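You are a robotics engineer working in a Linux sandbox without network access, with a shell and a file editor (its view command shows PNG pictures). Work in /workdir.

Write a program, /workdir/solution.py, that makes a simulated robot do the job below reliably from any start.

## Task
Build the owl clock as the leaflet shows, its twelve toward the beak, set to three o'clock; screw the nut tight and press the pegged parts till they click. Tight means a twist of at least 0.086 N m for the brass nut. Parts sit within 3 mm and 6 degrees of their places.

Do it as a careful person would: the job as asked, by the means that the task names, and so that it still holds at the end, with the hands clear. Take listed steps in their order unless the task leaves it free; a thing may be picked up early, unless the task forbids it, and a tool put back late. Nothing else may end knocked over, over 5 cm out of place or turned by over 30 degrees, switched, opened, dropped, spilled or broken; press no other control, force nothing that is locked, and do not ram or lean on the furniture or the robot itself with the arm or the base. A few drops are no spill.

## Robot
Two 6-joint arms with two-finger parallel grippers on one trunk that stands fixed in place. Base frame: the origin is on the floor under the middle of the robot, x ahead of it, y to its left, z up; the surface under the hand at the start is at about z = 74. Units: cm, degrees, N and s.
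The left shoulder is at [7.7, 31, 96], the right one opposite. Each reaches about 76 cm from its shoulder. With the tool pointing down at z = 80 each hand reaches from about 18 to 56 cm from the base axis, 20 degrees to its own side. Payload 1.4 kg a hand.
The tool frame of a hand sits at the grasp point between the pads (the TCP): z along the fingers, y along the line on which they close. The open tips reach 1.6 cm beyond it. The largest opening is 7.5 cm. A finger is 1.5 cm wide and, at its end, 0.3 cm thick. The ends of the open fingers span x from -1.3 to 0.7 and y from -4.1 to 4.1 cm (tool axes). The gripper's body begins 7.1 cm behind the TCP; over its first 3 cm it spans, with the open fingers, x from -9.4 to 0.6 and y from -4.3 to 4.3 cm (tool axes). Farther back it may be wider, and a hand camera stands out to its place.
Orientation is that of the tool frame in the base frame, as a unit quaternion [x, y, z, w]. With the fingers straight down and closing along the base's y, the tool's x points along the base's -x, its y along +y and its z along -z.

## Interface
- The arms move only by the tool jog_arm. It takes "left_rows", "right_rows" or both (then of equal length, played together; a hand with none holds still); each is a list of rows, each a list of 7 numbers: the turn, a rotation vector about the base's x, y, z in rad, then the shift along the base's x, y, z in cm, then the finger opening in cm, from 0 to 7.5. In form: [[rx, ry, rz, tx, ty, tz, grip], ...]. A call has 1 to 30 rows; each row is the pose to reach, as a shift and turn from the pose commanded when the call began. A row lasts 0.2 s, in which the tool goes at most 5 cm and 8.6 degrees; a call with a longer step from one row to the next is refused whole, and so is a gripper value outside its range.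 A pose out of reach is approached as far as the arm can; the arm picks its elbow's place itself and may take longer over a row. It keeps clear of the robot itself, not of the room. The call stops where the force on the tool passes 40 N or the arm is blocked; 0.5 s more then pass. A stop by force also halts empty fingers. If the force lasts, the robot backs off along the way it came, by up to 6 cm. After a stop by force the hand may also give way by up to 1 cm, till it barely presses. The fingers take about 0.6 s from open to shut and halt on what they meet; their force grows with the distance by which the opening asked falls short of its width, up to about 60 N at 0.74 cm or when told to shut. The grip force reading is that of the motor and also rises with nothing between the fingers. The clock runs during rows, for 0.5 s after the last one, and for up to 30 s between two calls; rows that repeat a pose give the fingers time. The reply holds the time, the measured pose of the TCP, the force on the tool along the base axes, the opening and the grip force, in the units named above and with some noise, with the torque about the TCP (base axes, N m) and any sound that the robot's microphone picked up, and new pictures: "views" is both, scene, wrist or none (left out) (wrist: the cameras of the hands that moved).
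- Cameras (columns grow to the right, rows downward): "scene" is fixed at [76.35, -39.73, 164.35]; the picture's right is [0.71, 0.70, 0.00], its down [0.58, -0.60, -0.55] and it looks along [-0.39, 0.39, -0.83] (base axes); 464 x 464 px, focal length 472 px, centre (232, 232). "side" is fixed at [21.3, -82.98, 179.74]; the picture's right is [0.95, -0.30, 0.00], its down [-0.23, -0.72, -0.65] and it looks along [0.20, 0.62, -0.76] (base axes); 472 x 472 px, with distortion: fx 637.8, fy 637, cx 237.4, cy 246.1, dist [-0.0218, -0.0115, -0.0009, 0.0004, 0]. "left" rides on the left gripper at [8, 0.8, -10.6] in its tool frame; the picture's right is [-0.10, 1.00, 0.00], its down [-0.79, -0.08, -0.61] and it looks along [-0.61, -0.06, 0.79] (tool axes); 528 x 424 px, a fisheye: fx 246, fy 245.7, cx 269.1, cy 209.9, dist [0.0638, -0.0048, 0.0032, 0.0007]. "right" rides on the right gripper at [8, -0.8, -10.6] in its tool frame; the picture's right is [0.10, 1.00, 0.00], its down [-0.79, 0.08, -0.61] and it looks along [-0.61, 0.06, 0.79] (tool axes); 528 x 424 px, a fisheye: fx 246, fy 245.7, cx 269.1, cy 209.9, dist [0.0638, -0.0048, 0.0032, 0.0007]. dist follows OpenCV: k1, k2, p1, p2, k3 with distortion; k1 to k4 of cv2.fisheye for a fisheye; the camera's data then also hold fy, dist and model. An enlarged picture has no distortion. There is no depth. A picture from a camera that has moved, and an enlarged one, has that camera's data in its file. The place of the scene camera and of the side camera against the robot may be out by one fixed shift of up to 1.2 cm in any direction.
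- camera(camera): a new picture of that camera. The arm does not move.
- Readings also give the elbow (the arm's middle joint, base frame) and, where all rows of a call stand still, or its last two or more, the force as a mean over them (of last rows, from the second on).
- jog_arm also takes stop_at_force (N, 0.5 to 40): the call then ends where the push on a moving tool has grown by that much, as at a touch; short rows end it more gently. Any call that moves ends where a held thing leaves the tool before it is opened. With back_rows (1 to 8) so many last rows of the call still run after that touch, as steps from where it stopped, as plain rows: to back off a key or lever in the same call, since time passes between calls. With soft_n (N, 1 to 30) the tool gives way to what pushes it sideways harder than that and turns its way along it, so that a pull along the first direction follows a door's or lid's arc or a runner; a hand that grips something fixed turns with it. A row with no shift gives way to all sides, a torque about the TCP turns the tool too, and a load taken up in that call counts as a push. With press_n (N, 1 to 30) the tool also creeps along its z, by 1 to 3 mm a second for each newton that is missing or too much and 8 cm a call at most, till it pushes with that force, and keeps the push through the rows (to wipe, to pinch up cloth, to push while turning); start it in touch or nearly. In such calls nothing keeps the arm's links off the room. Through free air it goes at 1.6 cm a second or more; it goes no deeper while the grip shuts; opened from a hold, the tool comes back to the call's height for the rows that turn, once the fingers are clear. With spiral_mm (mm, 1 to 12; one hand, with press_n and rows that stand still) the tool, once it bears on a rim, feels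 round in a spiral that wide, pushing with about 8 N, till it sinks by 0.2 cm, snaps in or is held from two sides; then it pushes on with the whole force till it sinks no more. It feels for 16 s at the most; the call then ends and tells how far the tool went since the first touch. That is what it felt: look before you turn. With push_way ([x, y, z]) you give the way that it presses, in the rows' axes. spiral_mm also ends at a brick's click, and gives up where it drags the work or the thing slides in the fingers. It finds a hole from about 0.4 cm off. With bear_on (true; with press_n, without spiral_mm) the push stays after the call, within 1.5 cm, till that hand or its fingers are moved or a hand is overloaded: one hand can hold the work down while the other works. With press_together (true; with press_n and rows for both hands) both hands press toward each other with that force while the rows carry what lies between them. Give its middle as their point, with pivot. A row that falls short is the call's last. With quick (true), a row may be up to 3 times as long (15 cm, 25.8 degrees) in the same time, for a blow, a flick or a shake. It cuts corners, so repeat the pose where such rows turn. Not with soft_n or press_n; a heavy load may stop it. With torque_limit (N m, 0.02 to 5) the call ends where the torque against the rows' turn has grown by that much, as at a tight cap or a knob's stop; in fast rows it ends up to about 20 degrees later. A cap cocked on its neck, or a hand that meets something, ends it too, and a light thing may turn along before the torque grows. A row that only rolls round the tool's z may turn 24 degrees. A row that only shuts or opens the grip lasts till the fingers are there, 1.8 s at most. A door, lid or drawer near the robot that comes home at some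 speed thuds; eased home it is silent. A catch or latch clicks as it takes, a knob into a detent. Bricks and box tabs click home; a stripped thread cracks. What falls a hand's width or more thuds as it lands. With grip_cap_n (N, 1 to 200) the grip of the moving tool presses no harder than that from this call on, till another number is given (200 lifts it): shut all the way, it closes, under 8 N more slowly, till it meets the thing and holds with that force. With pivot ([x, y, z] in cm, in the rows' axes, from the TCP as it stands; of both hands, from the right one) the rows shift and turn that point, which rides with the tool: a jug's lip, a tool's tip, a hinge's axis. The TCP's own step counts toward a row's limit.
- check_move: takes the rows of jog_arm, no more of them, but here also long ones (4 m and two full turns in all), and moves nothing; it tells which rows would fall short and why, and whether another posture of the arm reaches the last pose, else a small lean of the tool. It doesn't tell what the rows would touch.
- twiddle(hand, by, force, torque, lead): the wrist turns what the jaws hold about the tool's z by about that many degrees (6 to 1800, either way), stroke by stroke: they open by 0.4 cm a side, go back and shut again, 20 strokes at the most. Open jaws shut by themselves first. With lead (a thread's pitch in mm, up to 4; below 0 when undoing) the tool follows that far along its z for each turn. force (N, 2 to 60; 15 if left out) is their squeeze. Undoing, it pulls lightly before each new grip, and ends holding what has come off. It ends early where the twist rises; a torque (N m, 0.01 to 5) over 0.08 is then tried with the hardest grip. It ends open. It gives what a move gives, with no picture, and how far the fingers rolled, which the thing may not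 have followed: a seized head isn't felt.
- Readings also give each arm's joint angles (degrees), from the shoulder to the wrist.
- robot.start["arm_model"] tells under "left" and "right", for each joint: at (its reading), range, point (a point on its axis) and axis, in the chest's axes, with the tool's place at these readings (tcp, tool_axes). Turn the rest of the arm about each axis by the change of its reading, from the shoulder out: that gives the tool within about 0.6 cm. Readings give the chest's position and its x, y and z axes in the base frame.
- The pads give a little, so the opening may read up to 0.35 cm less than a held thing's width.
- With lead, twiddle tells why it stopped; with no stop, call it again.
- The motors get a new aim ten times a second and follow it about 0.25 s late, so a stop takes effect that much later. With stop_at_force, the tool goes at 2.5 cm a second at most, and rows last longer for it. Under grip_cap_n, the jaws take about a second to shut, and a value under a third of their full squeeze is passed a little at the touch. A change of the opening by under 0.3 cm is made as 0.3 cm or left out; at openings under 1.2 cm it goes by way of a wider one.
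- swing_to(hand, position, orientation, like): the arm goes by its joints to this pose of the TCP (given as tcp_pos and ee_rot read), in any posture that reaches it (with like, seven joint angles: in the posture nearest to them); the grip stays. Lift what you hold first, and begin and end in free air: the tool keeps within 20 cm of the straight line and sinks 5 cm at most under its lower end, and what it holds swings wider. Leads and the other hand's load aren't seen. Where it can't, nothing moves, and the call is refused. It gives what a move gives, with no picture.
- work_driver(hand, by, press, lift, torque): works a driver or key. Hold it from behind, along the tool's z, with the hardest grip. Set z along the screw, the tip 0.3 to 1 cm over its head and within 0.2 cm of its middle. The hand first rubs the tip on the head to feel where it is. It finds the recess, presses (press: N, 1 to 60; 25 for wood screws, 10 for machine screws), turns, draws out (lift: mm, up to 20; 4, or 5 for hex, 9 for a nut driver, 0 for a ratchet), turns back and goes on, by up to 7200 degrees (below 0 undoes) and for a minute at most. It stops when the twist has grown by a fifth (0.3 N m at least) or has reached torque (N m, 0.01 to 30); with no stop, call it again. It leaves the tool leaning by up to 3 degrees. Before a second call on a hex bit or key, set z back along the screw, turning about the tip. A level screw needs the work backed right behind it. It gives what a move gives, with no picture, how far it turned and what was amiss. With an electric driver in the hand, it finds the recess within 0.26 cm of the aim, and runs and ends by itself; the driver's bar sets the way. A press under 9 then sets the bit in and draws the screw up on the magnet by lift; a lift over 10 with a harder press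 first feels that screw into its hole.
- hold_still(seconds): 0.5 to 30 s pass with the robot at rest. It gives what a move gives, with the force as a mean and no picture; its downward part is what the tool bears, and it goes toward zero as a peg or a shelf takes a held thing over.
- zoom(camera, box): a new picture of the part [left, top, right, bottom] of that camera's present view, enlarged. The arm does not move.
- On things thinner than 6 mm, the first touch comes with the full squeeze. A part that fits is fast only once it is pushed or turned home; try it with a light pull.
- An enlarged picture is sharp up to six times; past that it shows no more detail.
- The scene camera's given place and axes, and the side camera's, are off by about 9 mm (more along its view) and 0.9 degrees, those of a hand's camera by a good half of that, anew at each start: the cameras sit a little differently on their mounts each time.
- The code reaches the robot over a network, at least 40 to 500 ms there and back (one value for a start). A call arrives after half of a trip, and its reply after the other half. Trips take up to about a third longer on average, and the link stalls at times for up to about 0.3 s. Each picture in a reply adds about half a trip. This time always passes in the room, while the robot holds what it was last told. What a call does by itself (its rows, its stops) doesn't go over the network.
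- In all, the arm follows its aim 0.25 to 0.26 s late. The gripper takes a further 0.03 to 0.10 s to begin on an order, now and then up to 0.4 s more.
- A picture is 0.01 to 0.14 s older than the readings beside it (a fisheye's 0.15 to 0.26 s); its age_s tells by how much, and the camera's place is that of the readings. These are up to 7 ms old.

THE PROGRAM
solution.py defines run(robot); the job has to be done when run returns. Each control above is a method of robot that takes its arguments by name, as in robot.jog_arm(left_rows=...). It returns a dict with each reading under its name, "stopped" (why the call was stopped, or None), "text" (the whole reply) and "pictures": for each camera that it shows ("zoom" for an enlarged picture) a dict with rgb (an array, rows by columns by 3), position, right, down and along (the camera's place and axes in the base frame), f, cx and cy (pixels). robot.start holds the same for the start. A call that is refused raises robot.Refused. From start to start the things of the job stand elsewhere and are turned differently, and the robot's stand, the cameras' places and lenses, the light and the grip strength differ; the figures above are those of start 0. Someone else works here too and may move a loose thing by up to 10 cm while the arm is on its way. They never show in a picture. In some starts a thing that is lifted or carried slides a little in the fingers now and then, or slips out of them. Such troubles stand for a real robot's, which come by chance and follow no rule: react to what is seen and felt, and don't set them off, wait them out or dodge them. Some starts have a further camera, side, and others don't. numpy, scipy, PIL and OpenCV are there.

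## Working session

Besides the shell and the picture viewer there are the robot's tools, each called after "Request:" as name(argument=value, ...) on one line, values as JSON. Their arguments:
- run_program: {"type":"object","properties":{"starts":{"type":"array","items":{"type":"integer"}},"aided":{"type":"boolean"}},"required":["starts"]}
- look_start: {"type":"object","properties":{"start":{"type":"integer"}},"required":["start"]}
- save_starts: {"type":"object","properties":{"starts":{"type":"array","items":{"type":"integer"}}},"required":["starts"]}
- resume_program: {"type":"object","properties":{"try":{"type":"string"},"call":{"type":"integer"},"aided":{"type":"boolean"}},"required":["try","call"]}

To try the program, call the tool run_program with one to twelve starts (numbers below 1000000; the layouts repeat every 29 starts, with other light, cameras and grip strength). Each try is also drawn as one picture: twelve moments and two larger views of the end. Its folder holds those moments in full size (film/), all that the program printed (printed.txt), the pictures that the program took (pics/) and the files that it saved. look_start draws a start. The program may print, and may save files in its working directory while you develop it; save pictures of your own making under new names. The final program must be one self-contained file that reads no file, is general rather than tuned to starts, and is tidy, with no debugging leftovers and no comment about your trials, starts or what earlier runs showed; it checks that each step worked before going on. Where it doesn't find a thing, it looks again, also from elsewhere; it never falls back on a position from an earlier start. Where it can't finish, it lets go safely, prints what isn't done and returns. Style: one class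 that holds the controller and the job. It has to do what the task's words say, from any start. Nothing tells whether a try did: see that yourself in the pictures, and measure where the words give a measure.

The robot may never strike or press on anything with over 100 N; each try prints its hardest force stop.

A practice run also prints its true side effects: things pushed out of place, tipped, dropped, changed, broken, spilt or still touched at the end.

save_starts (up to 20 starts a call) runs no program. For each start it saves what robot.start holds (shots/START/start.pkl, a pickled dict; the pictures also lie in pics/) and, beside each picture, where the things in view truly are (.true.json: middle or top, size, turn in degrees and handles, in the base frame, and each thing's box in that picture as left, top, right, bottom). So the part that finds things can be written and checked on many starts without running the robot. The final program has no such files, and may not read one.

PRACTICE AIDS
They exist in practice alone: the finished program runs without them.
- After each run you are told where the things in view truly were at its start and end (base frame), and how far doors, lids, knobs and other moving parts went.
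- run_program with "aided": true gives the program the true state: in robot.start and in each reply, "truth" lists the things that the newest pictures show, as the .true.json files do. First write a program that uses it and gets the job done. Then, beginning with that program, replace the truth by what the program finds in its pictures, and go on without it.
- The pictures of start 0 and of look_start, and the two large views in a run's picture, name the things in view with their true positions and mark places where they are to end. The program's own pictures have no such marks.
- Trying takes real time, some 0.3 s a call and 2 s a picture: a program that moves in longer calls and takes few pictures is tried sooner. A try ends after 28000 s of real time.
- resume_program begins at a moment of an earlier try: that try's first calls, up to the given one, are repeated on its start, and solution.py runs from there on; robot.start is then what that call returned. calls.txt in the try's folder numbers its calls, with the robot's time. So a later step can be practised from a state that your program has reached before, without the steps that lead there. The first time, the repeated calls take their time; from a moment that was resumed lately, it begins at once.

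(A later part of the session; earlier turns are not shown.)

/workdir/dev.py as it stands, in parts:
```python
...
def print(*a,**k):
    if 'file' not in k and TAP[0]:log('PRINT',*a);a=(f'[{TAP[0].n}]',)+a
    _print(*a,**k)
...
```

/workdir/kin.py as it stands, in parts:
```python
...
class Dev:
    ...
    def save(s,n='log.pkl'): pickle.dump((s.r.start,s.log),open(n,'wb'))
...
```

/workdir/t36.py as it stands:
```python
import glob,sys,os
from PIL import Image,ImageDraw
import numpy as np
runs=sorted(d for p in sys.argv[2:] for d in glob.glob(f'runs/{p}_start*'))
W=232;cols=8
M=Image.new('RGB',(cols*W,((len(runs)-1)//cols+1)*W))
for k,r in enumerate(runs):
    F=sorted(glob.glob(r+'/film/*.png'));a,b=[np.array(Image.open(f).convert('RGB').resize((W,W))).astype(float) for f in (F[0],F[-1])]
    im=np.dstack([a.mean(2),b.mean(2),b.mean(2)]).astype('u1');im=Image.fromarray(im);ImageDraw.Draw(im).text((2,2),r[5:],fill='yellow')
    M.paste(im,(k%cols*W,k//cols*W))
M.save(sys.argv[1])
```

Request:
run_program(starts=[231,226,219,225], aided=false)

```text
start 231: the program ran to its end; ended at 1821 s after 829 calls; force stops 0; side effects: none; picture: runs/059_start231/film.png
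truly, at the start (base frame, cm): owl board middle [41.9, -4.0, 75.4], turned -83.0 degrees; clock face middle [48.9, 25.5, 74.7], turned -1.0 degrees; eye disc middle [40.6, -46.6, 74.4], turned -20.0 degrees; eye disc middle [36.5, -37.3, 74.4], turned -96.0 degrees; clock movement middle [27.0, 26.3, 76.6], turned -88.0 degrees; brass nut middle [56.7, 35.7, 74.4], turned 5.0 degrees; hour hand middle [32.2, 39.5, 74.4], turned -14.0 degrees; minute hand middle [66.2, 17.2, 74.4], turned -148.0 degrees; centre cap middle [54.1, 16.4, 74.5], turned -8.0 degrees; owl wing middle [46.4, -29.1, 74.4], turned 63.0 degrees; owl pupil middle [48.0, -52.2, 74.7], turned -28.0 degrees; owl foot middle [20.5, -8.5, 74.5], turned 168.0 degrees; owl wing middle [57.2, -35.8, 74.4], turned -21.0 degrees; owl pupil middle [22.4, -30.5, 74.7], turned -137.0 degrees; owl foot middle [28.2, -42.7, 74.5], turned -20.0 degrees; owl beak middle [34.4, -28.7, 74.6], turned -87.0 degrees
truly, at the end (base frame, cm): owl board middle [41.9, -4.1, 75.4], turned -83.0 degrees; clock face middle [38.0, -4.6, 77.5], turned -81.0 degrees; eye disc middle [49.0, 0.4, 75.7], turned -141.0 degrees; eye disc middle [49.8, -6.8, 75.7], turned -165.0 degrees; clock movement middle [38.7, -4.5, 77.8], turned -83.0 degrees; brass nut middle [38.0, -4.6, 77.6], turned -43.0 degrees; hour hand middle [38.1, -6.0, 78.5], turned -83.0 degrees; minute hand middle [40.0, -4.4, 79.4], turned -83.0 degrees; centre cap middle [38.0, -4.6, 80.4], turned -15.0 degrees; owl wing middle [36.8, 4.1, 75.7], turned -83.0 degrees; owl pupil middle [49.8, -6.8, 76.8], turned -97.0 degrees; owl foot middle [30.0, -9.0, 75.7], turned -83.0 degrees; owl wing middle [38.9, -13.4, 75.7], turned -83.0 degrees; owl pupil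 middle [48.9, 0.4, 76.8], turned -40.0 degrees; owl foot middle [29.2, -2.3, 75.7], turned -84.0 degrees; owl beak middle [45.7, -3.7, 75.8], turned -83.0 degrees
Setback: the eye has not gone onto its peg.
The owl clock is built.

start 226: the program ran to its end; ended at 1577 s after 786 calls; force stops 0; side effects: none; picture: runs/059_start226/film.png
truly, at the start (base frame, cm): owl board middle [42.0, 10.3, 75.4], turned 86.0 degrees; clock face middle [39.7, 31.8, 74.7], turned 83.0 degrees; eye disc middle [26.7, -31.1, 74.4], turned -32.0 degrees; eye disc middle [46.4, -42.3, 74.4], turned 41.0 degrees; clock movement middle [24.6, 38.8, 76.6], turned -3.0 degrees; brass nut middle [20.4, 5.0, 74.4], turned -98.0 degrees; hour hand middle [45.8, 53.0, 74.4], turned 45.0 degrees; minute hand middle [60.6, 32.0, 74.4], turned 180.0 degrees; centre cap middle [54.3, 39.5, 74.5], turned -173.0 degrees; owl wing middle [51.3, -11.6, 74.4], turned 89.0 degrees; owl pupil middle [36.4, -13.5, 74.7], turned -140.0 degrees; owl foot middle [21.5, -19.4, 74.5], turned 89.0 degrees; owl wing middle [34.9, -44.6, 74.4], turned 79.0 degrees; owl pupil middle [46.6, -21.6, 74.7], turned 51.0 degrees; owl foot middle [49.0, -33.3, 74.5], turned 40.0 degrees; owl beak middle [55.4, -20.0, 74.6], turned -166.0 degrees
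truly, at the end (base frame, cm): owl board middle [41.8, 10.3, 75.4], turned 86.0 degrees; clock face middle [45.9, 10.1, 77.5], turned 86.0 degrees; eye disc middle [34.1, 7.3, 75.7], turned -4.0 degrees; eye disc middle [34.6, 14.5, 75.7], turned 113.0 degrees; clock movement middle [45.1, 10.1, 77.8], turned 86.0 degrees; brass nut middle [45.8, 10.0, 77.6], turned 51.0 degrees; hour hand middle [45.9, 11.4, 78.5], turned 86.0 degrees; minute hand middle [43.7, 10.2, 79.4], turned 86.0 degrees; centre cap middle [45.8, 10.0, 80.4], turned -178.0 degrees; owl wing middle [46.5, 18.8, 75.7], turned 86.0 degrees; owl pupil middle [34.6, 14.5, 76.8], turned -113.0 degrees; owl foot middle [54.0, 6.0, 75.7], turned 86.0 degrees; owl wing middle [45.2, 1.2, 75.7], turned 86.0 degrees; owl pupil middle [34.1, 7.3, 76.8], turned 137.0 degrees; owl foot middle [54.5, 12.8, 75.7], turned 87.0 degrees; owl beak middle [38.0, 10.6, 75.8], turned 86.0 degrees
The owl clock is built.

start 219: the program ran to its end; ended at 1473 s after 750 calls; force stops 0; side effects: none; picture: runs/059_start219/film.png
truly, at the start (base frame, cm): owl board middle [42.8, -1.0, 75.4], turned -94.0 degrees; clock face middle [56.6, 22.7, 74.7], turned -97.0 degrees; eye disc middle [48.7, -25.6, 74.4], turned 173.0 degrees; eye disc middle [30.1, -41.5, 74.4], turned -44.0 degrees; clock movement middle [37.0, 28.6, 76.6], turned 12.0 degrees; brass nut middle [30.4, 34.4, 74.4], turned -108.0 degrees; hour hand middle [55.6, 46.7, 74.4], turned 94.0 degrees; minute hand middle [37.2, 35.9, 74.4], turned -85.0 degrees; centre cap middle [45.3, 19.3, 74.5], turned 117.0 degrees; owl wing middle [60.8, -23.2, 74.4], turned -9.0 degrees; owl pupil middle [29.6, -28.9,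 74.7], turned 143.0 degrees; owl foot middle [46.1, -33.3, 74.5], turned 37.0 degrees; owl wing middle [73.1, -21.9, 74.4], turned 84.0 degrees; owl pupil middle [36.0, -24.2, 74.7], turned -46.0 degrees; owl foot middle [51.2, -18.8, 74.5], turned 35.0 degrees; owl beak middle [29.7, -17.7, 74.6], turned -92.0 degrees
truly, at the end (base frame, cm): owl board middle [42.8, -1.1, 75.4], turned -94.0 degrees; clock face middle [38.9, -0.8, 77.5], turned -93.0 degrees; eye disc middle [50.6, 1.9, 75.7], turned -158.0 degrees; eye disc middle [50.0, -5.2, 75.7], turned -30.0 degrees; clock movement middle [39.6, -0.9, 77.8], turned -94.0 degrees; brass nut middle [38.9, -0.8, 77.6], turned -85.0 degrees; hour hand middle [38.8, -2.2, 78.5], turned -94.0 degrees; minute hand middle [40.9, -1.0, 79.4], turned -94.0 degrees; centre cap middle [38.9, -0.8, 80.4], turned 31.0 degrees; owl wing middle [38.1, -9.6, 75.7], turned -94.0 degrees; owl pupil middle [50.6, 1.9, 76.8], turned 121.0 degrees; owl foot middle [30.7, 3.2, 75.6], turned -95.0 degrees; owl wing middle [39.4, 8.0, 75.7], turned -94.0 degrees; owl pupil middle [50.0, -5.3, 76.8], turned -110.0 degrees; owl foot middle [30.2, -3.6, 75.7], turned -94.0 degrees; owl beak middle [46.6, -1.4, 75.8], turned -94.0 degrees
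Setback: the eye has not gone onto its peg.
Setback: the eye has not gone onto its peg.
The owl clock is built.

start 225: the program ran to its end; ended at 1546 s after 782 calls; force stops 0; side effects: none; picture: runs/059_start225/film.png
truly, at the start (base frame, cm): owl board middle [38.7, 9.8, 75.4], turned -91.0 degrees; clock face middle [45.7, 34.9, 74.7], turned 149.0 degrees; eye disc middle [49.2, -10.1, 74.4], turned 165.0 degrees; eye disc middle [27.4, -8.9, 74.4], turned 88.0 degrees; clock movement middle [27.5, 58.5, 76.6], turned 94.0 degrees; brass nut middle [21.7, 31.9, 74.4], turned -171.0 degrees; hour hand middle [31.7, 27.5, 74.4], turned -24.0 degrees; minute hand middle [25.2, 38.3, 74.4], turned 54.0 degrees; centre cap middle [51.2, 53.5, 74.5], turned 47.0 degrees; owl wing middle [37.3, -17.6, 74.4], turned -171.0 degrees; owl pupil middle [46.2, -17.6, 74.7], turned -144.0 degrees; owl foot middle [47.0, -27.8, 74.5], turned 72.0 degrees; owl wing middle [41.2, -38.3, 74.4], turned 86.0 degrees; owl pupil middle [27.7, -27.2, 74.7], turned -54.0 degrees; owl foot middle [32.3, -35.6, 74.5], turned 162.0 degrees; owl beak middle [37.7, -8.6, 74.6], turned -89.0 degrees
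truly, at the end (base frame, cm): owl board middle [39.2, 9.6, 75.4], turned -91.0 degrees; clock face middle [35.3, 9.7, 77.5], turned -91.0 degrees; eye disc middle [46.7, 13.1, 75.7], turned 75.0 degrees; eye disc middle [46.6, 5.9, 75.7], turned 98.0 degrees; clock movement middle [35.9, 9.6, 77.8], turned -91.0 degrees; brass nut middle [35.2, 9.6, 77.6], turned -106.0 degrees; hour hand middle [35.2, 8.3, 78.5], turned -91.0 degrees; minute hand middle [37.3, 9.6, 79.4], turned -91.0 degrees; centre cap middle [35.2, 9.6, 80.4], turned -177.0 degrees; owl wing middle [35.0, 0.8, 75.7], turned -91.0 degrees; owl pupil middle [46.7, 5.9, 76.8], turned -98.0 degrees; owl foot middle [26.8, 13.1, 75.6], turned -91.0 degrees; owl wing middle [35.2, 18.4, 75.7], turned -91.0 degrees; owl pupil middle [46.7, 13.1, 76.8], turned 168.0 degrees; owl foot middle [26.7, 6.3, 75.7], turned -91.0 degrees; owl beak middle [43.0, 9.5, 75.8], turned -90.0 degrees
The owl clock is built.
```

```bash
cd /workdir && cmp final.py solution.py && echo same && python t36.py tmp/m.png 059; ls runs/059_start231
```

```text
same
calls.txt
film
film.png
pics
printed.txt
solution.py
```

View /workdir/runs/059_start231/film.png

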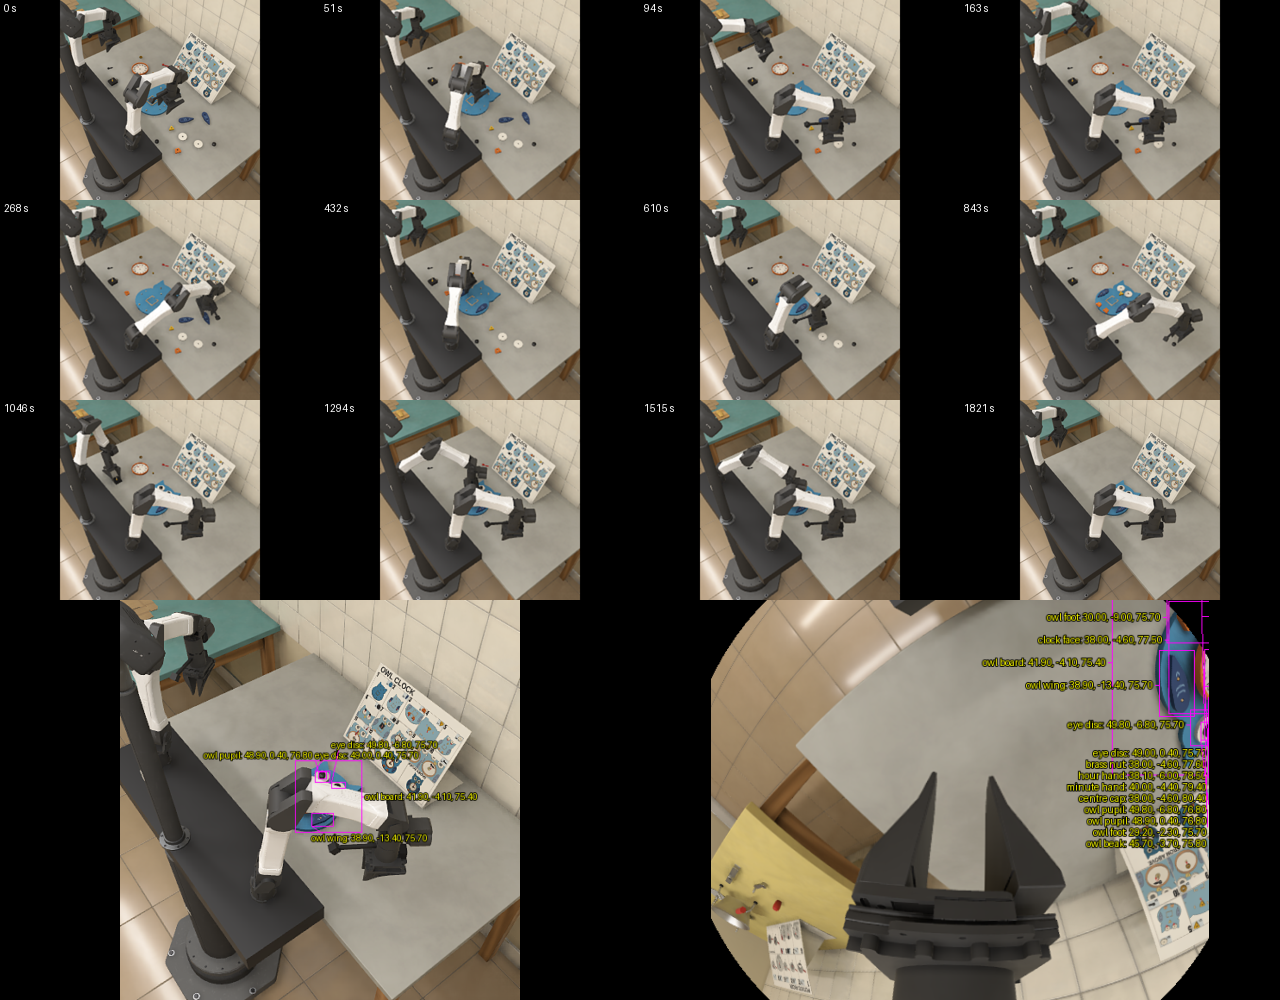

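View /workdir/tmp/m.png

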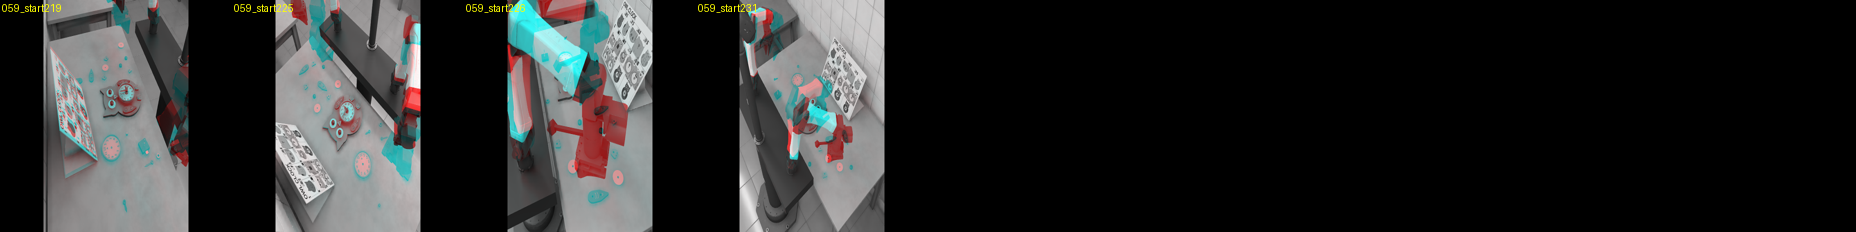

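```bash
cd /workdir && cat t36.py; ls runs/059_start219/film; python - <<'E'
import glob, numpy as np
from PIL import Image
fs=sorted(glob.glob('runs/059_start219/film/*.png'))
ims=[Image.open(f).convert('RGB') for f in fs]
print([(f.split('/')[-1],i.size) for f,i in zip(fs,ims)])
E
```

```text
import glob,sys,os
from PIL import Image,ImageDraw
import numpy as np
runs=sorted(d for p in sys.argv[2:] for d in glob.glob(f'runs/{p}_start*'))
W=232;cols=8
M=Image.new('RGB',(cols*W,((len(runs)-1)//cols+1)*W))
for k,r in enumerate(runs):
    F=sorted(glob.glob(r+'/film/*.png'));a,b=[np.array(Image.open(f).convert('RGB').resize((W,W))).astype(float) for f in (F[0],F[-1])]
    im=np.dstack([a.mean(2),b.mean(2),b.mean(2)]).astype('u1');im=Image.fromarray(im);ImageDraw.Draw(im).text((2,2),r[5:],fill='yellow')
    M.paste(im,(k%cols*W,k//cols*W))
M.save(sys.argv[1])
00_0s.png
01_47s.png
02_99s.png
03_148s.png
04_220s.png
05_351s.png
06_487s.png
07_753s.png
08_887s.png
09_1039s.png
10_1289s.png
11_1473s.png
[('00_0s.png', (640, 400)), ('01_47s.png', (640, 400)), ('02_99s.png', (640, 400)), ('03_148s.png', (640, 400)), ('04_220s.png', (640, 400)), ('05_351s.png', (640, 400)), ('06_487s.png', (640, 400)), ('07_753s.png', (640, 400)), ('08_887s.png', (640, 400)), ('09_1039s.png', (640, 400)), ('10_1289s.png', (640, 400)), ('11_1473s.png', (640, 400))]
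```

```bash
cd /workdir && python - <<'E'
import glob, numpy as np
from PIL import Image, ImageDraw
fs=sorted(glob.glob('runs/059_start219/film/*.png'))
ims=[np.array(Image.open(f).convert('RGB')).astype(float) for f in fs]
M=Image.new('RGB',(4*400,3*400))
for k,(f,b) in enumerate(zip(fs,ims)):
    a=ims[0]
    im=np.dstack([a.mean(2),b.mean(2),b.mean(2)]).astype('u1')[:,120:520]
    im=Image.fromarray(im);ImageDraw.Draw(im).text((2,2),f.split('/')[-1],fill='yellow')
    M.paste(im,(k%4*400,k//4*400))
M.save('tmp/m.png')
E
```

```text
(no output)
```

View /workdir/tmp/m.png

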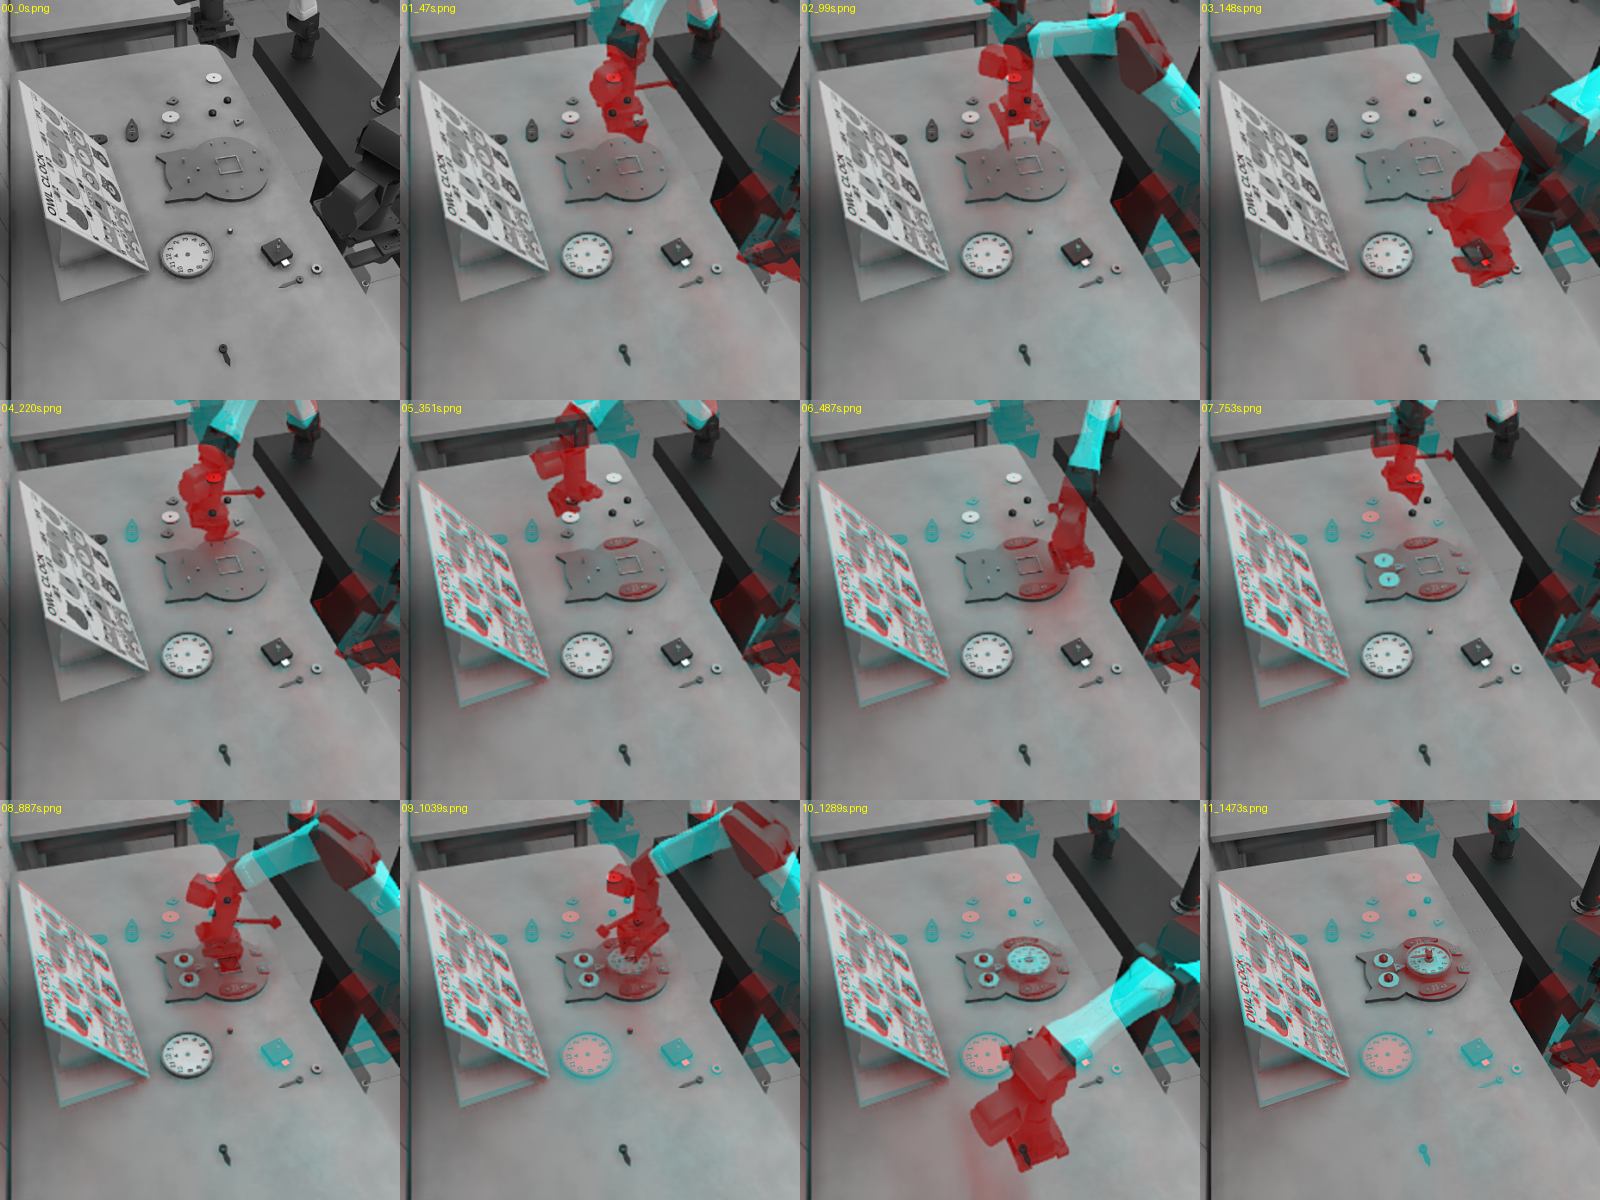

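Request:
run_program(starts=[201,198,175,178,181,184,187,192], aided=false)

```text
start 201: the program ran to its end; ended at 1908 s after 843 calls; force stops 0; side effects: none; picture: runs/060_start201/film.png
truly, at the start (base frame, cm): owl board middle [41.4, -2.5, 75.4], turned 83.0 degrees; clock face middle [49.4, 32.1, 74.7], turned -123.0 degrees; eye disc middle [30.1, -31.0, 74.4], turned 132.0 degrees; eye disc middle [39.2, -21.6, 74.4], turned 81.0 degrees; clock movement middle [36.2, 17.9, 76.6], turned -171.0 degrees; brass nut middle [45.5, 44.6, 74.4], turned 100.0 degrees; hour hand middle [28.5, 45.4, 74.4], turned -154.0 degrees; minute hand middle [36.4, 50.5, 74.4], turned -27.0 degrees; centre cap middle [55.7, 53.0, 74.5], turned -40.0 degrees; owl wing middle [63.1, -3.3, 74.4], turned -10.0 degrees; owl pupil middle [62.7, -32.8, 74.7], turned 53.0 degrees; owl foot middle [28.5, -43.5, 74.5], turned 46.0 degrees; owl wing middle [61.8, -22.3, 74.4], turned 17.0 degrees; owl pupil middle [40.3, -31.6, 74.7], turned -94.0 degrees; owl foot middle [42.1, -40.2, 74.5], turned -143.0 degrees; owl beak middle [56.3, -31.4, 74.6], turned -108.0 degrees
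truly, at the end (base frame, cm): owl board middle [41.4, -2.6, 75.4], turned 83.0 degrees; clock face middle [45.3, -3.1, 77.5], turned 82.0 degrees; eye disc middle [33.5, -5.2, 75.7], turned -92.0 degrees; eye disc middle [34.3, 1.9, 75.7], turned 156.0 degrees; clock movement middle [44.6, -3.0, 77.8], turned 83.0 degrees; brass nut middle [45.3, -3.1, 77.6], turned 56.0 degrees; hour hand middle [45.5, -1.7, 78.5], turned 84.0 degrees; minute hand middle [43.2, -2.8, 79.4], turned 83.0 degrees; centre cap middle [45.3, -3.1, 80.4], turned 1.0 degrees; owl wing middle [44.3, -11.8, 75.7], turned 83.0 degrees; owl pupil middle [33.4, -5.2, 76.8], turned 136.0 degrees; owl foot middle [53.3, -7.5, 75.7], turned 82.0 degrees; owl wing middle [46.5, 5.7, 75.7], turned 83.0 degrees; owl pupil middle [34.3, 1.9, 76.8], turned -23.0 degrees; owl foot middle [54.1, -0.7, 75.7], turned 83.0 degrees; owl beak middle [37.6, -2.1, 75.8], turned 83.0 degrees
Setback: the hand does not settle where it should.
Setback: the wing is not where it was.
Setback: the cap has not gone onto its peg.
Setback: the arm does not get to where it is needed.
Setback: the arm does not get to where it is needed.
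The owl clock is built.

start 198: the program ran to its end; ended at 1459 s after 776 calls; force stops 0; side effects: none; picture: runs/060_start198/film.png
truly, at the start (base frame, cm): owl board middle [41.3, -6.9, 75.4], turned -91.0 degrees; clock face middle [53.4, 25.2, 74.7], turned 3.0 degrees; eye disc middle [28.3, -44.8, 74.4], turned 66.0 degrees; eye disc middle [40.9, -36.5, 74.4], turned 76.0 degrees; clock movement middle [30.6, 29.9, 76.6], turned 63.0 degrees; brass nut middle [41.0, 27.2, 74.4], turned -18.0 degrees; hour hand middle [45.1, 43.9, 74.4], turned 126.0 degrees; minute hand middle [27.4, 22.9, 74.4], turned -85.0 degrees; centre cap middle [60.5, 1.8, 74.5], turned -106.0 degrees; owl wing middle [46.7, -22.7, 74.4], turned -93.0 degrees; owl pupil middle [22.0, -23.7, 74.7], turned 142.0 degrees; owl foot middle [42.0, -45.8, 74.5], turned 0.0 degrees; owl wing middle [54.1, -34.6, 74.4], turned -59.0 degrees; owl pupil middle [28.9, -25.8, 74.7], turned 59.0 degrees; owl foot middle [53.8, -43.3, 74.5], turned -77.0 degrees; owl beak middle [36.6, -27.5, 74.6], turned -69.0 degrees
truly, at the end (base frame, cm): owl board middle [41.4, -6.5, 75.4], turned -92.0 degrees; clock face middle [37.5, -6.4, 77.5], turned -91.0 degrees; eye disc middle [48.9, -10.3, 75.7], turned 78.0 degrees; eye disc middle [49.0, -3.1, 75.7], turned 176.0 degrees; clock movement middle [38.2, -6.3, 77.8], turned -92.0 degrees; brass nut middle [37.5, -6.3, 77.6], turned -72.0 degrees; hour hand middle [37.4, -7.7, 78.5], turned -92.0 degrees; minute hand middle [39.6, -6.4, 79.4], turned -92.0 degrees; centre cap middle [37.5, -6.3, 80.4], turned 87.0 degrees; owl wing middle [37.1, -15.1, 75.7], turned -92.0 degrees; owl pupil middle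 [49.1, -3.1, 76.8], turned 110.0 degrees; owl foot middle [29.1, -2.7, 75.7], turned -92.0 degrees; owl wing middle [37.7, 2.5, 75.7], turned -92.0 degrees; owl pupil middle [48.9, -10.3, 76.8], turned -63.0 degrees; owl foot middle [28.9, -9.5, 75.7], turned -91.0 degrees; owl beak middle [45.3, -6.6, 75.8], turned -92.0 degrees
The owl clock is built.

start 175: the program ran to its end; ended at 1664 s after 800 calls; force stops 0; side effects: none; picture: runs/060_start175/film.png
truly, at the start (base frame, cm): owl board middle [53.4, 12.1, 75.4], turned -84.0 degrees; clock face middle [53.0, 42.1, 74.7], turned -84.0 degrees; eye disc middle [66.6, -9.4, 74.4], turned 117.0 degrees; eye disc middle [49.1, -7.2, 74.4], turned -80.0 degrees; clock movement middle [41.2, 49.8, 76.6], turned 17.0 degrees; brass nut middle [38.2, 37.0, 74.4], turned -80.0 degrees; hour hand middle [50.1, 56.3, 74.4], turned 164.0 degrees; minute hand middle [70.0, 33.4, 74.4], turned 103.0 degrees; centre cap middle [30.7, 43.0, 74.5], turned 28.0 degrees; owl wing middle [39.3, -15.0, 74.4], turned 170.0 degrees; owl pupil middle [47.8, -17.6, 74.7], turned 21.0 degrees; owl foot middle [48.8, -35.2, 74.5], turned 152.0 degrees; owl wing middle [37.3, -31.6, 74.4], turned -86.0 degrees; owl pupil middle [32.3, -17.6, 74.7], turned 38.0 degrees; owl foot middle [57.3, -6.5, 74.5], turned -89.0 degrees; owl beak middle [54.4, -28.7, 74.6], turned 134.0 degrees
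truly, at the end (base frame, cm): owl board middle [53.4, 12.0, 75.4], turned -84.0 degrees; clock face middle [49.5, 11.5, 77.5], turned -83.0 degrees; eye disc middle [60.5, 16.4, 75.7], turned 159.0 degrees; eye disc middle [61.2, 9.3, 75.7], turned -110.0 degrees; clock movement middle [50.1, 11.7, 77.8], turned -84.0 degrees; brass nut middle [49.4, 11.6, 77.6], turned -93.0 degrees; hour hand middle [49.6, 10.3, 78.5], turned -84.0 degrees; minute hand middle [51.5, 11.8, 79.4], turned -84.0 degrees; centre cap middle [49.4, 11.6, 80.4], turned -100.0 degrees; owl wing middle [48.4, 20.3, 75.7], turned -84.0 degrees; owl pupil middle [60.5, 16.4, 76.8], turned 68.0 degrees; owl foot middle [41.4, 7.3, 75.7], turned -84.0 degrees; owl wing middle [50.3, 2.8, 75.7], turned -84.0 degrees; owl pupil middle [61.3, 9.3, 76.8], turned 118.0 degrees; owl foot middle [40.7, 14.1, 75.7], turned -84.0 degrees; owl beak middle [57.2, 12.4, 75.8], turned -84.0 degrees
The owl clock is built.

start 178: the program ran to its end; ended at 2010 s after 884 calls; force stops 0; side effects: none; picture: runs/060_start178/film.png
truly, at the start (base frame, cm): owl board middle [57.4, 9.4, 75.4], turned 1.0 degrees; clock face middle [57.7, 41.2, 74.7], turned -102.0 degrees; eye disc middle [58.2, -37.5, 74.4], turned 53.0 degrees; eye disc middle [41.3, -15.4, 74.4], turned 40.0 degrees; clock movement middle [39.5, 60.3, 76.6], turned -166.0 degrees; brass nut middle [45.3, 37.1, 74.4], turned -137.0 degrees; hour hand middle [39.2, 40.3, 74.4], turned 57.0 degrees; minute hand middle [54.6, 27.4, 74.4], turned -81.0 degrees; centre cap middle [42.2, 23.6, 74.5], turned -87.0 degrees; owl wing middle [67.9, -27.7, 74.4], turned 27.0 degrees; owl pupil middle [61.4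, -13.6, 74.7], turned 146.0 degrees; owl foot middle [39.2, -30.9, 74.5], turned 99.0 degrees; owl wing middle [52.5, -12.5, 74.4], turned 107.0 degrees; owl pupil middle [41.7, -25.6, 74.7], turned 70.0 degrees; owl foot middle [55.6, -29.7, 74.5], turned 67.0 degrees; owl beak middle [33.2, -29.8, 74.6], turned -30.0 degrees
truly, at the end (base frame, cm): owl board middle [53.1, 8.8, 75.4], turned -22.0 degrees; clock face middle [51.6, 5.2, 77.5], turned -22.0 degrees; eye disc middle [52.6, 17.2, 75.7], turned -174.0 degrees; eye disc middle [59.3, 14.4, 75.7], turned 78.0 degrees; clock movement middle [51.9, 5.8, 77.8], turned -22.0 degrees; brass nut middle [51.6, 5.2, 77.6], turned 179.0 degrees; hour hand middle [52.9, 4.6, 78.5], turned -22.0 degrees; minute hand middle [52.4, 7.1, 79.4], turned -22.0 degrees; centre cap middle [51.6, 5.2, 80.4], turned -3.0 degrees; owl wing middle [43.4, 8.4, 75.7], turned -22.0 degrees; owl pupil middle [52.6, 17.2, 76.8], turned 82.0 degrees; owl foot middle [51.6, -4.0, 75.7], turned -22.0 degrees; owl wing middle [59.7, 1.8, 75.6], turned -22.0 degrees; owl pupil middle [59.3, 14.4, 76.8], turned 110.0 degrees; owl foot middle [45.3, -1.4, 75.7], turned -22.0 degrees; owl beak middle [54.6, 12.4, 75.8], turned -22.0 degrees
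The owl clock is built.

start 181: the program ran to its end; ended at 1754 s after 874 calls; force stops 0; side effects: none; picture: runs/060_start181/film.png
truly, at the start (base frame, cm): owl board middle [50.3, 19.3, 75.4], turned -88.0 degrees; clock face middle [55.3, 41.6, 74.7], turned -82.0 degrees; eye disc middle [55.7, -21.6, 74.4], turned 69.0 degrees; eye disc middle [60.9, -2.5, 74.4], turned 81.0 degrees; clock movement middle [42.3, 38.8, 76.6], turned -18.0 degrees; brass nut middle [67.1, 61.1, 74.4], turned -57.0 degrees; hour hand middle [52.3, 53.8, 74.4], turned 11.0 degrees; minute hand middle [68.9, 36.6, 74.4], turned -169.0 degrees; centre cap middle [68.2, 27.9, 74.5], turned 69.0 degrees; owl wing middle [47.1, 2.1, 74.4], turned 93.0 degrees; owl pupil middle [54.9, -2.9, 74.7], turned -10.0 degrees; owl foot middle [57.2, -11.3, 74.5], turned -21.0 degrees; owl wing middle [38.9, -21.9, 74.4], turned 122.0 degrees; owl pupil middle [47.8, -17.0, 74.7], turned -148.0 degrees; owl foot middle [31.6, -3.5, 74.5], turned -155.0 degrees; owl beak middle [46.2, -3.9, 74.6], turned -56.0 degrees
truly, at the end (base frame, cm): owl board middle [50.4, 19.4, 75.4], turned -88.0 degrees; clock face middle [46.5, 19.2, 77.5], turned -86.0 degrees; eye disc middle [58.1, 16.0, 75.7], turned 57.0 degrees; eye disc middle [57.8, 23.2, 75.7], turned -114.0 degrees; clock movement middle [47.2, 19.3, 77.8], turned -88.0 degrees; brass nut middle [46.5, 19.3, 77.6], turned -93.0 degrees; hour hand middle [46.5, 17.9, 78.5], turned -89.0 degrees; minute hand middle [48.6, 19.3, 79.4], turned -88.0 degrees; centre cap middle [46.5, 19.3, 80.4], turned -17.0 degrees; owl wing middle [46.1, 28.0, 75.7], turned -88.0 degrees; owl pupil middle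 [57.9, 23.2, 76.8], turned 169.0 degrees; owl foot middle [37.9, 22.4, 75.7], turned -88.0 degrees; owl wing middle [46.6, 10.5, 75.7], turned -88.0 degrees; owl pupil middle [58.1, 16.0, 76.8], turned -160.0 degrees; owl foot middle [38.1, 15.6, 75.7], turned -88.0 degrees; owl beak middle [54.2, 19.5, 75.8], turned -89.0 degrees
The owl clock is built.

start 184: the program ran to its end; ended at 2130 s after 1048 calls; force stops 0; side effects: none; picture: runs/060_start184/film.png
truly, at the start (base frame, cm): owl board middle [52.3, 9.9, 75.4], turned -97.0 degrees; clock face middle [61.4, 37.2, 74.7], turned 81.0 degrees; eye disc middle [72.7, -35.8, 74.4], turned 44.0 degrees; eye disc middle [53.9, -23.8, 74.4], turned -58.0 degrees; clock movement middle [47.7, 31.0, 76.6], turned -160.0 degrees; brass nut middle [37.9, 34.4, 74.4], turned -30.0 degrees; hour hand middle [39.7, 51.3, 74.4], turned 105.0 degrees; minute hand middle [38.8, 40.9, 74.4], turned 153.0 degrees; centre cap middle [59.7, 27.2, 74.5], turned 120.0 degrees; owl wing middle [66.2, -12.1, 74.4], turned -111.0 degrees; owl pupil middle [69.5, -23.6, 74.7], turned -88.0 degrees; owl foot middle [54.7, -15.9, 74.5], turned -104.0 degrees; owl wing middle [45.9, -12.9, 74.4], turned 74.0 degrees; owl pupil middle [37.2, -25.1, 74.7], turned 59.0 degrees; owl foot middle [61.3, -27.7, 74.5], turned -138.0 degrees; owl beak middle [61.9, -19.7, 74.6], turned 20.0 degrees
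truly, at the end (base frame, cm): owl board middle [52.4, 9.7, 75.4], turned -97.0 degrees; clock face middle [48.5, 10.1, 77.5], turned -97.0 degrees; eye disc middle [60.3, 12.3, 75.7], turned 87.0 degrees; eye disc middle [59.4, 5.2, 75.7], turned -94.0 degrees; clock movement middle [49.1, 10.1, 77.8], turned -97.0 degrees; brass nut middle [48.4, 10.2, 77.6], turned 26.0 degrees; hour hand middle [48.3, 8.8, 78.5], turned -96.0 degrees; minute hand middle [50.5, 9.9, 79.4], turned -98.0 degrees; centre cap middle [48.4, 10.2, 80.4], turned 11.0 degrees; owl wing middle [49.4, 18.9, 75.7], turned -97.0 degrees; owl pupil middle [60.3, 12.3, 76.8], turned -63.0 degrees; owl foot middle [39.6, 7.9, 75.7], turned -97.0 degrees; owl wing middle [47.2, 1.5, 75.7], turned -97.0 degrees; owl pupil middle [59.4, 5.2, 76.8], turned 97.0 degrees; owl foot middle [40.5, 14.6, 75.7], turned -96.0 degrees; owl beak middle [56.1, 9.2, 75.8], turned -98.0 degrees
Setback: the foot has not gone onto its peg.
Setback: the hand does not settle over the peg.
Setback: the eye is not where it was.
The owl clock is built.

start 187: the program ran to its end; ended at 1606 s after 837 calls; force stops 0; side effects: none; picture: runs/060_start187/film.png
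truly, at the start (base frame, cm): owl board middle [44.9, 18.3, 75.4], turned -79.0 degrees; clock face middle [65.2, 47.8, 74.7], turned 40.0 degrees; eye disc middle [55.9, -15.3, 74.4], turned -98.0 degrees; eye disc middle [36.2, -22.9, 74.4], turned 103.0 degrees; clock movement middle [47.7, 64.0, 76.6], turned 57.0 degrees; brass nut middle [29.0, 37.1, 74.4], turned -163.0 degrees; hour hand middle [39.4, 54.5, 74.4], turned 100.0 degrees; minute hand middle [44.5, 42.1, 74.4], turned 83.0 degrees; centre cap middle [48.8, 56.1, 74.5], turned 113.0 degrees; owl wing middle [55.8, -7.0, 74.4], turned -105.0 degrees; owl pupil middle [49.2, -25.3, 74.7], turned 25.0 degrees; owl foot middle [46.1, -31.8, 74.5], turned -126.0 degrees; owl wing middle [39.9, -13.4, 74.4], turned 44.0 degrees; owl pupil middle [55.4, 0.1, 74.7], turned 37.0 degrees; owl foot middle [30.3, -6.3, 74.5], turned 126.0 degrees; owl beak middle [43.4, -0.8, 74.6], turned -53.0 degrees
truly, at the end (base frame, cm): owl board middle [45.1, 18.2, 75.4], turned -78.0 degrees; clock face middle [41.2, 17.4, 77.5], turned -77.0 degrees; eye disc middle [51.7, 23.3, 75.7], turned 139.0 degrees; eye disc middle [53.2, 16.2, 75.7], turned -12.0 degrees; clock movement middle [41.9, 17.5, 77.8], turned -78.0 degrees; brass nut middle [41.2, 17.4, 77.6], turned -129.0 degrees; hour hand middle [41.5, 16.0, 78.5], turned -78.0 degrees; minute hand middle [43.2, 17.8, 79.4], turned -78.0 degrees; centre cap middle [41.2, 17.4, 80.4], turned -101.0 degrees; owl wing middle [39.3, 25.9, 75.7], turned -78.0 degrees; owl pupil middle [53.2, 16.2, 76.8], turned -98.0 degrees; owl foot middle [32.2, 18.9, 75.7], turned -78.0 degrees; owl wing middle [42.9, 8.7, 75.7], turned -78.0 degrees; owl pupil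 middle [51.7, 23.3, 76.8], turned -56.0 degrees; owl foot middle [33.6, 12.3, 75.7], turned -78.0 degrees; owl beak middle [48.8, 19.0, 75.8], turned -78.0 degrees
The owl clock is built.

start 192: the program ran to its end; ended at 1544 s after 765 calls; force stops 0; side effects: none; picture: runs/060_start192/film.png
truly, at the start (base frame, cm): owl board middle [41.8, 17.7, 75.4], turned -88.0 degrees; clock face middle [47.4, 44.3, 74.7], turned 4.0 degrees; eye disc middle [63.4, -0.3, 74.4], turned 76.0 degrees; eye disc middle [64.3, -14.5, 74.4], turned -152.0 degrees; clock movement middle [29.7, 59.7, 76.6], turned -8.0 degrees; brass nut middle [60.7, 44.1, 74.4], turned -114.0 degrees; hour hand middle [36.4, 46.5, 74.4], turned -172.0 degrees; minute hand middle [37.5, 35.0, 74.4], turned 89.0 degrees; centre cap middle [50.6, 56.6, 74.5], turned 12.0 degrees; owl wing middle [48.9, -2.4, 74.4], turned -89.0 degrees; owl pupil middle [42.3, -10.6, 74.7], turned 6.0 degrees; owl foot middle [44.2, -26.9, 74.5], turned 113.0 degrees; owl wing middle [30.4, -13.9, 74.4], turned -170.0 degrees; owl pupil middle [63.9, 17.2, 74.7], turned 67.0 degrees; owl foot middle [55.6, -11.2, 74.5], turned 172.0 degrees; owl beak middle [49.7, -8.0, 74.6], turned 24.0 degrees
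truly, at the end (base frame, cm): owl board middle [41.8, 17.7, 75.4], turned -87.0 degrees; clock face middle [37.9, 17.6, 77.5], turned -88.0 degrees; eye disc middle [49.2, 21.7, 75.7], turned -70.0 degrees; eye disc middle [49.5, 14.5, 75.7], turned -103.0 degrees; clock movement middle [38.6, 17.6, 77.8], turned -87.0 degrees; brass nut middle [37.9, 17.5, 77.6], turned -134.0 degrees; hour hand middle [37.9, 16.2, 78.5], turned -88.0 degrees; minute hand middle [40.0, 17.6, 79.4], turned -87.0 degrees; centre cap middle [37.9, 17.5, 80.4], turned 90.0 degrees; owl wing middle [37.4, 26.3, 75.7], turned -87.0 degrees; owl pupil middle [49.5, 14.5, 76.8], turned -36.0 degrees; owl foot middle [29.6, 13.8, 75.7], turned -88.0 degrees; owl wing middle [38.2, 8.7, 75.7], turned -87.0 degrees; owl pupil middle [49.2, 21.7, 76.8], turned -24.0 degrees; owl foot middle [29.3, 20.5, 75.7], turned -87.0 degrees; owl beak middle [45.7, 17.9, 75.8], turned -87.0 degrees
The owl clock is built.
```

```bash
cd /workdir && cmp final.py solution.py && cmp solution.py runs/060_start178/solution.py && echo same && python t36.py tmp/m.png 060 && python - <<'E'
import glob, numpy as np
from PIL import Image, ImageDraw
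runs=sorted(glob.glob('runs/060_start*'))
M=Image.new('RGB',(4*480,2*300*2))
for k,r in enumerate(runs):
    F=sorted(glob.glob(r+'/film/*.png'))
    A,B=[Image.open(f).convert('RGB').resize((480,300)) for f in (F[0],F[-1])]
    a,b=np.array(A).astype(float),np.array(B).astype(float)
    im=Image.fromarray(np.dstack([a.mean(2),b.mean(2),b.mean(2)]).astype('u1'));ImageDraw.Draw(im).text((2,2),r[5:],fill='yellow')
    M.paste(im,(k%4*480,k//4*600));M.paste(B,(k%4*480,k//4*600+300))
M.save('tmp/m.png')
E
grep -n -i -E "def .*(board|nut|tight|click)" solution.py; grep -n -E "open\(|np\.load|pickle|truth|import " solution.py; for r in runs/059_* runs/060_*; do echo $r $(grep -c -i click $r/calls.txt) $(grep -c twiddle $r/calls.txt); done; grep twiddle runs/060_start178/calls.txt | cut -c1-300
```

```text
same
207:def board_model():
603:def find_board(view):
1259:    def behind_board(self):
1599:    def plan_board_shift(self):
1653:    def look_at_board(self, arm):
1667:    def seek_board(self, arm):
1953:    def shift_board(self):
2204:    def retake_nut(self, job, strokes, heading, grip):
2254:    def slacken_nut(self, job, strokes):
2261:    def screw_nut(self, job):
2401:    def prepare_board(self):
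7:import contextlib
8:import itertools
9:from types import SimpleNamespace as Record
11:import cv2
12:import numpy as np
13:from scipy.spatial import ConvexHull
14:from scipy.spatial.transform import Rotation
runs/059_start219 0 0
runs/059_start225 0 0
runs/059_start226 0 0
runs/059_start231 0 0
runs/060_start175 0 0
runs/060_start178 0 0
runs/060_start181 0 0
runs/060_start184 0 0
runs/060_start187 0 0
runs/060_start192 0 0
runs/060_start198 0 0
runs/060_start201 0 0
```

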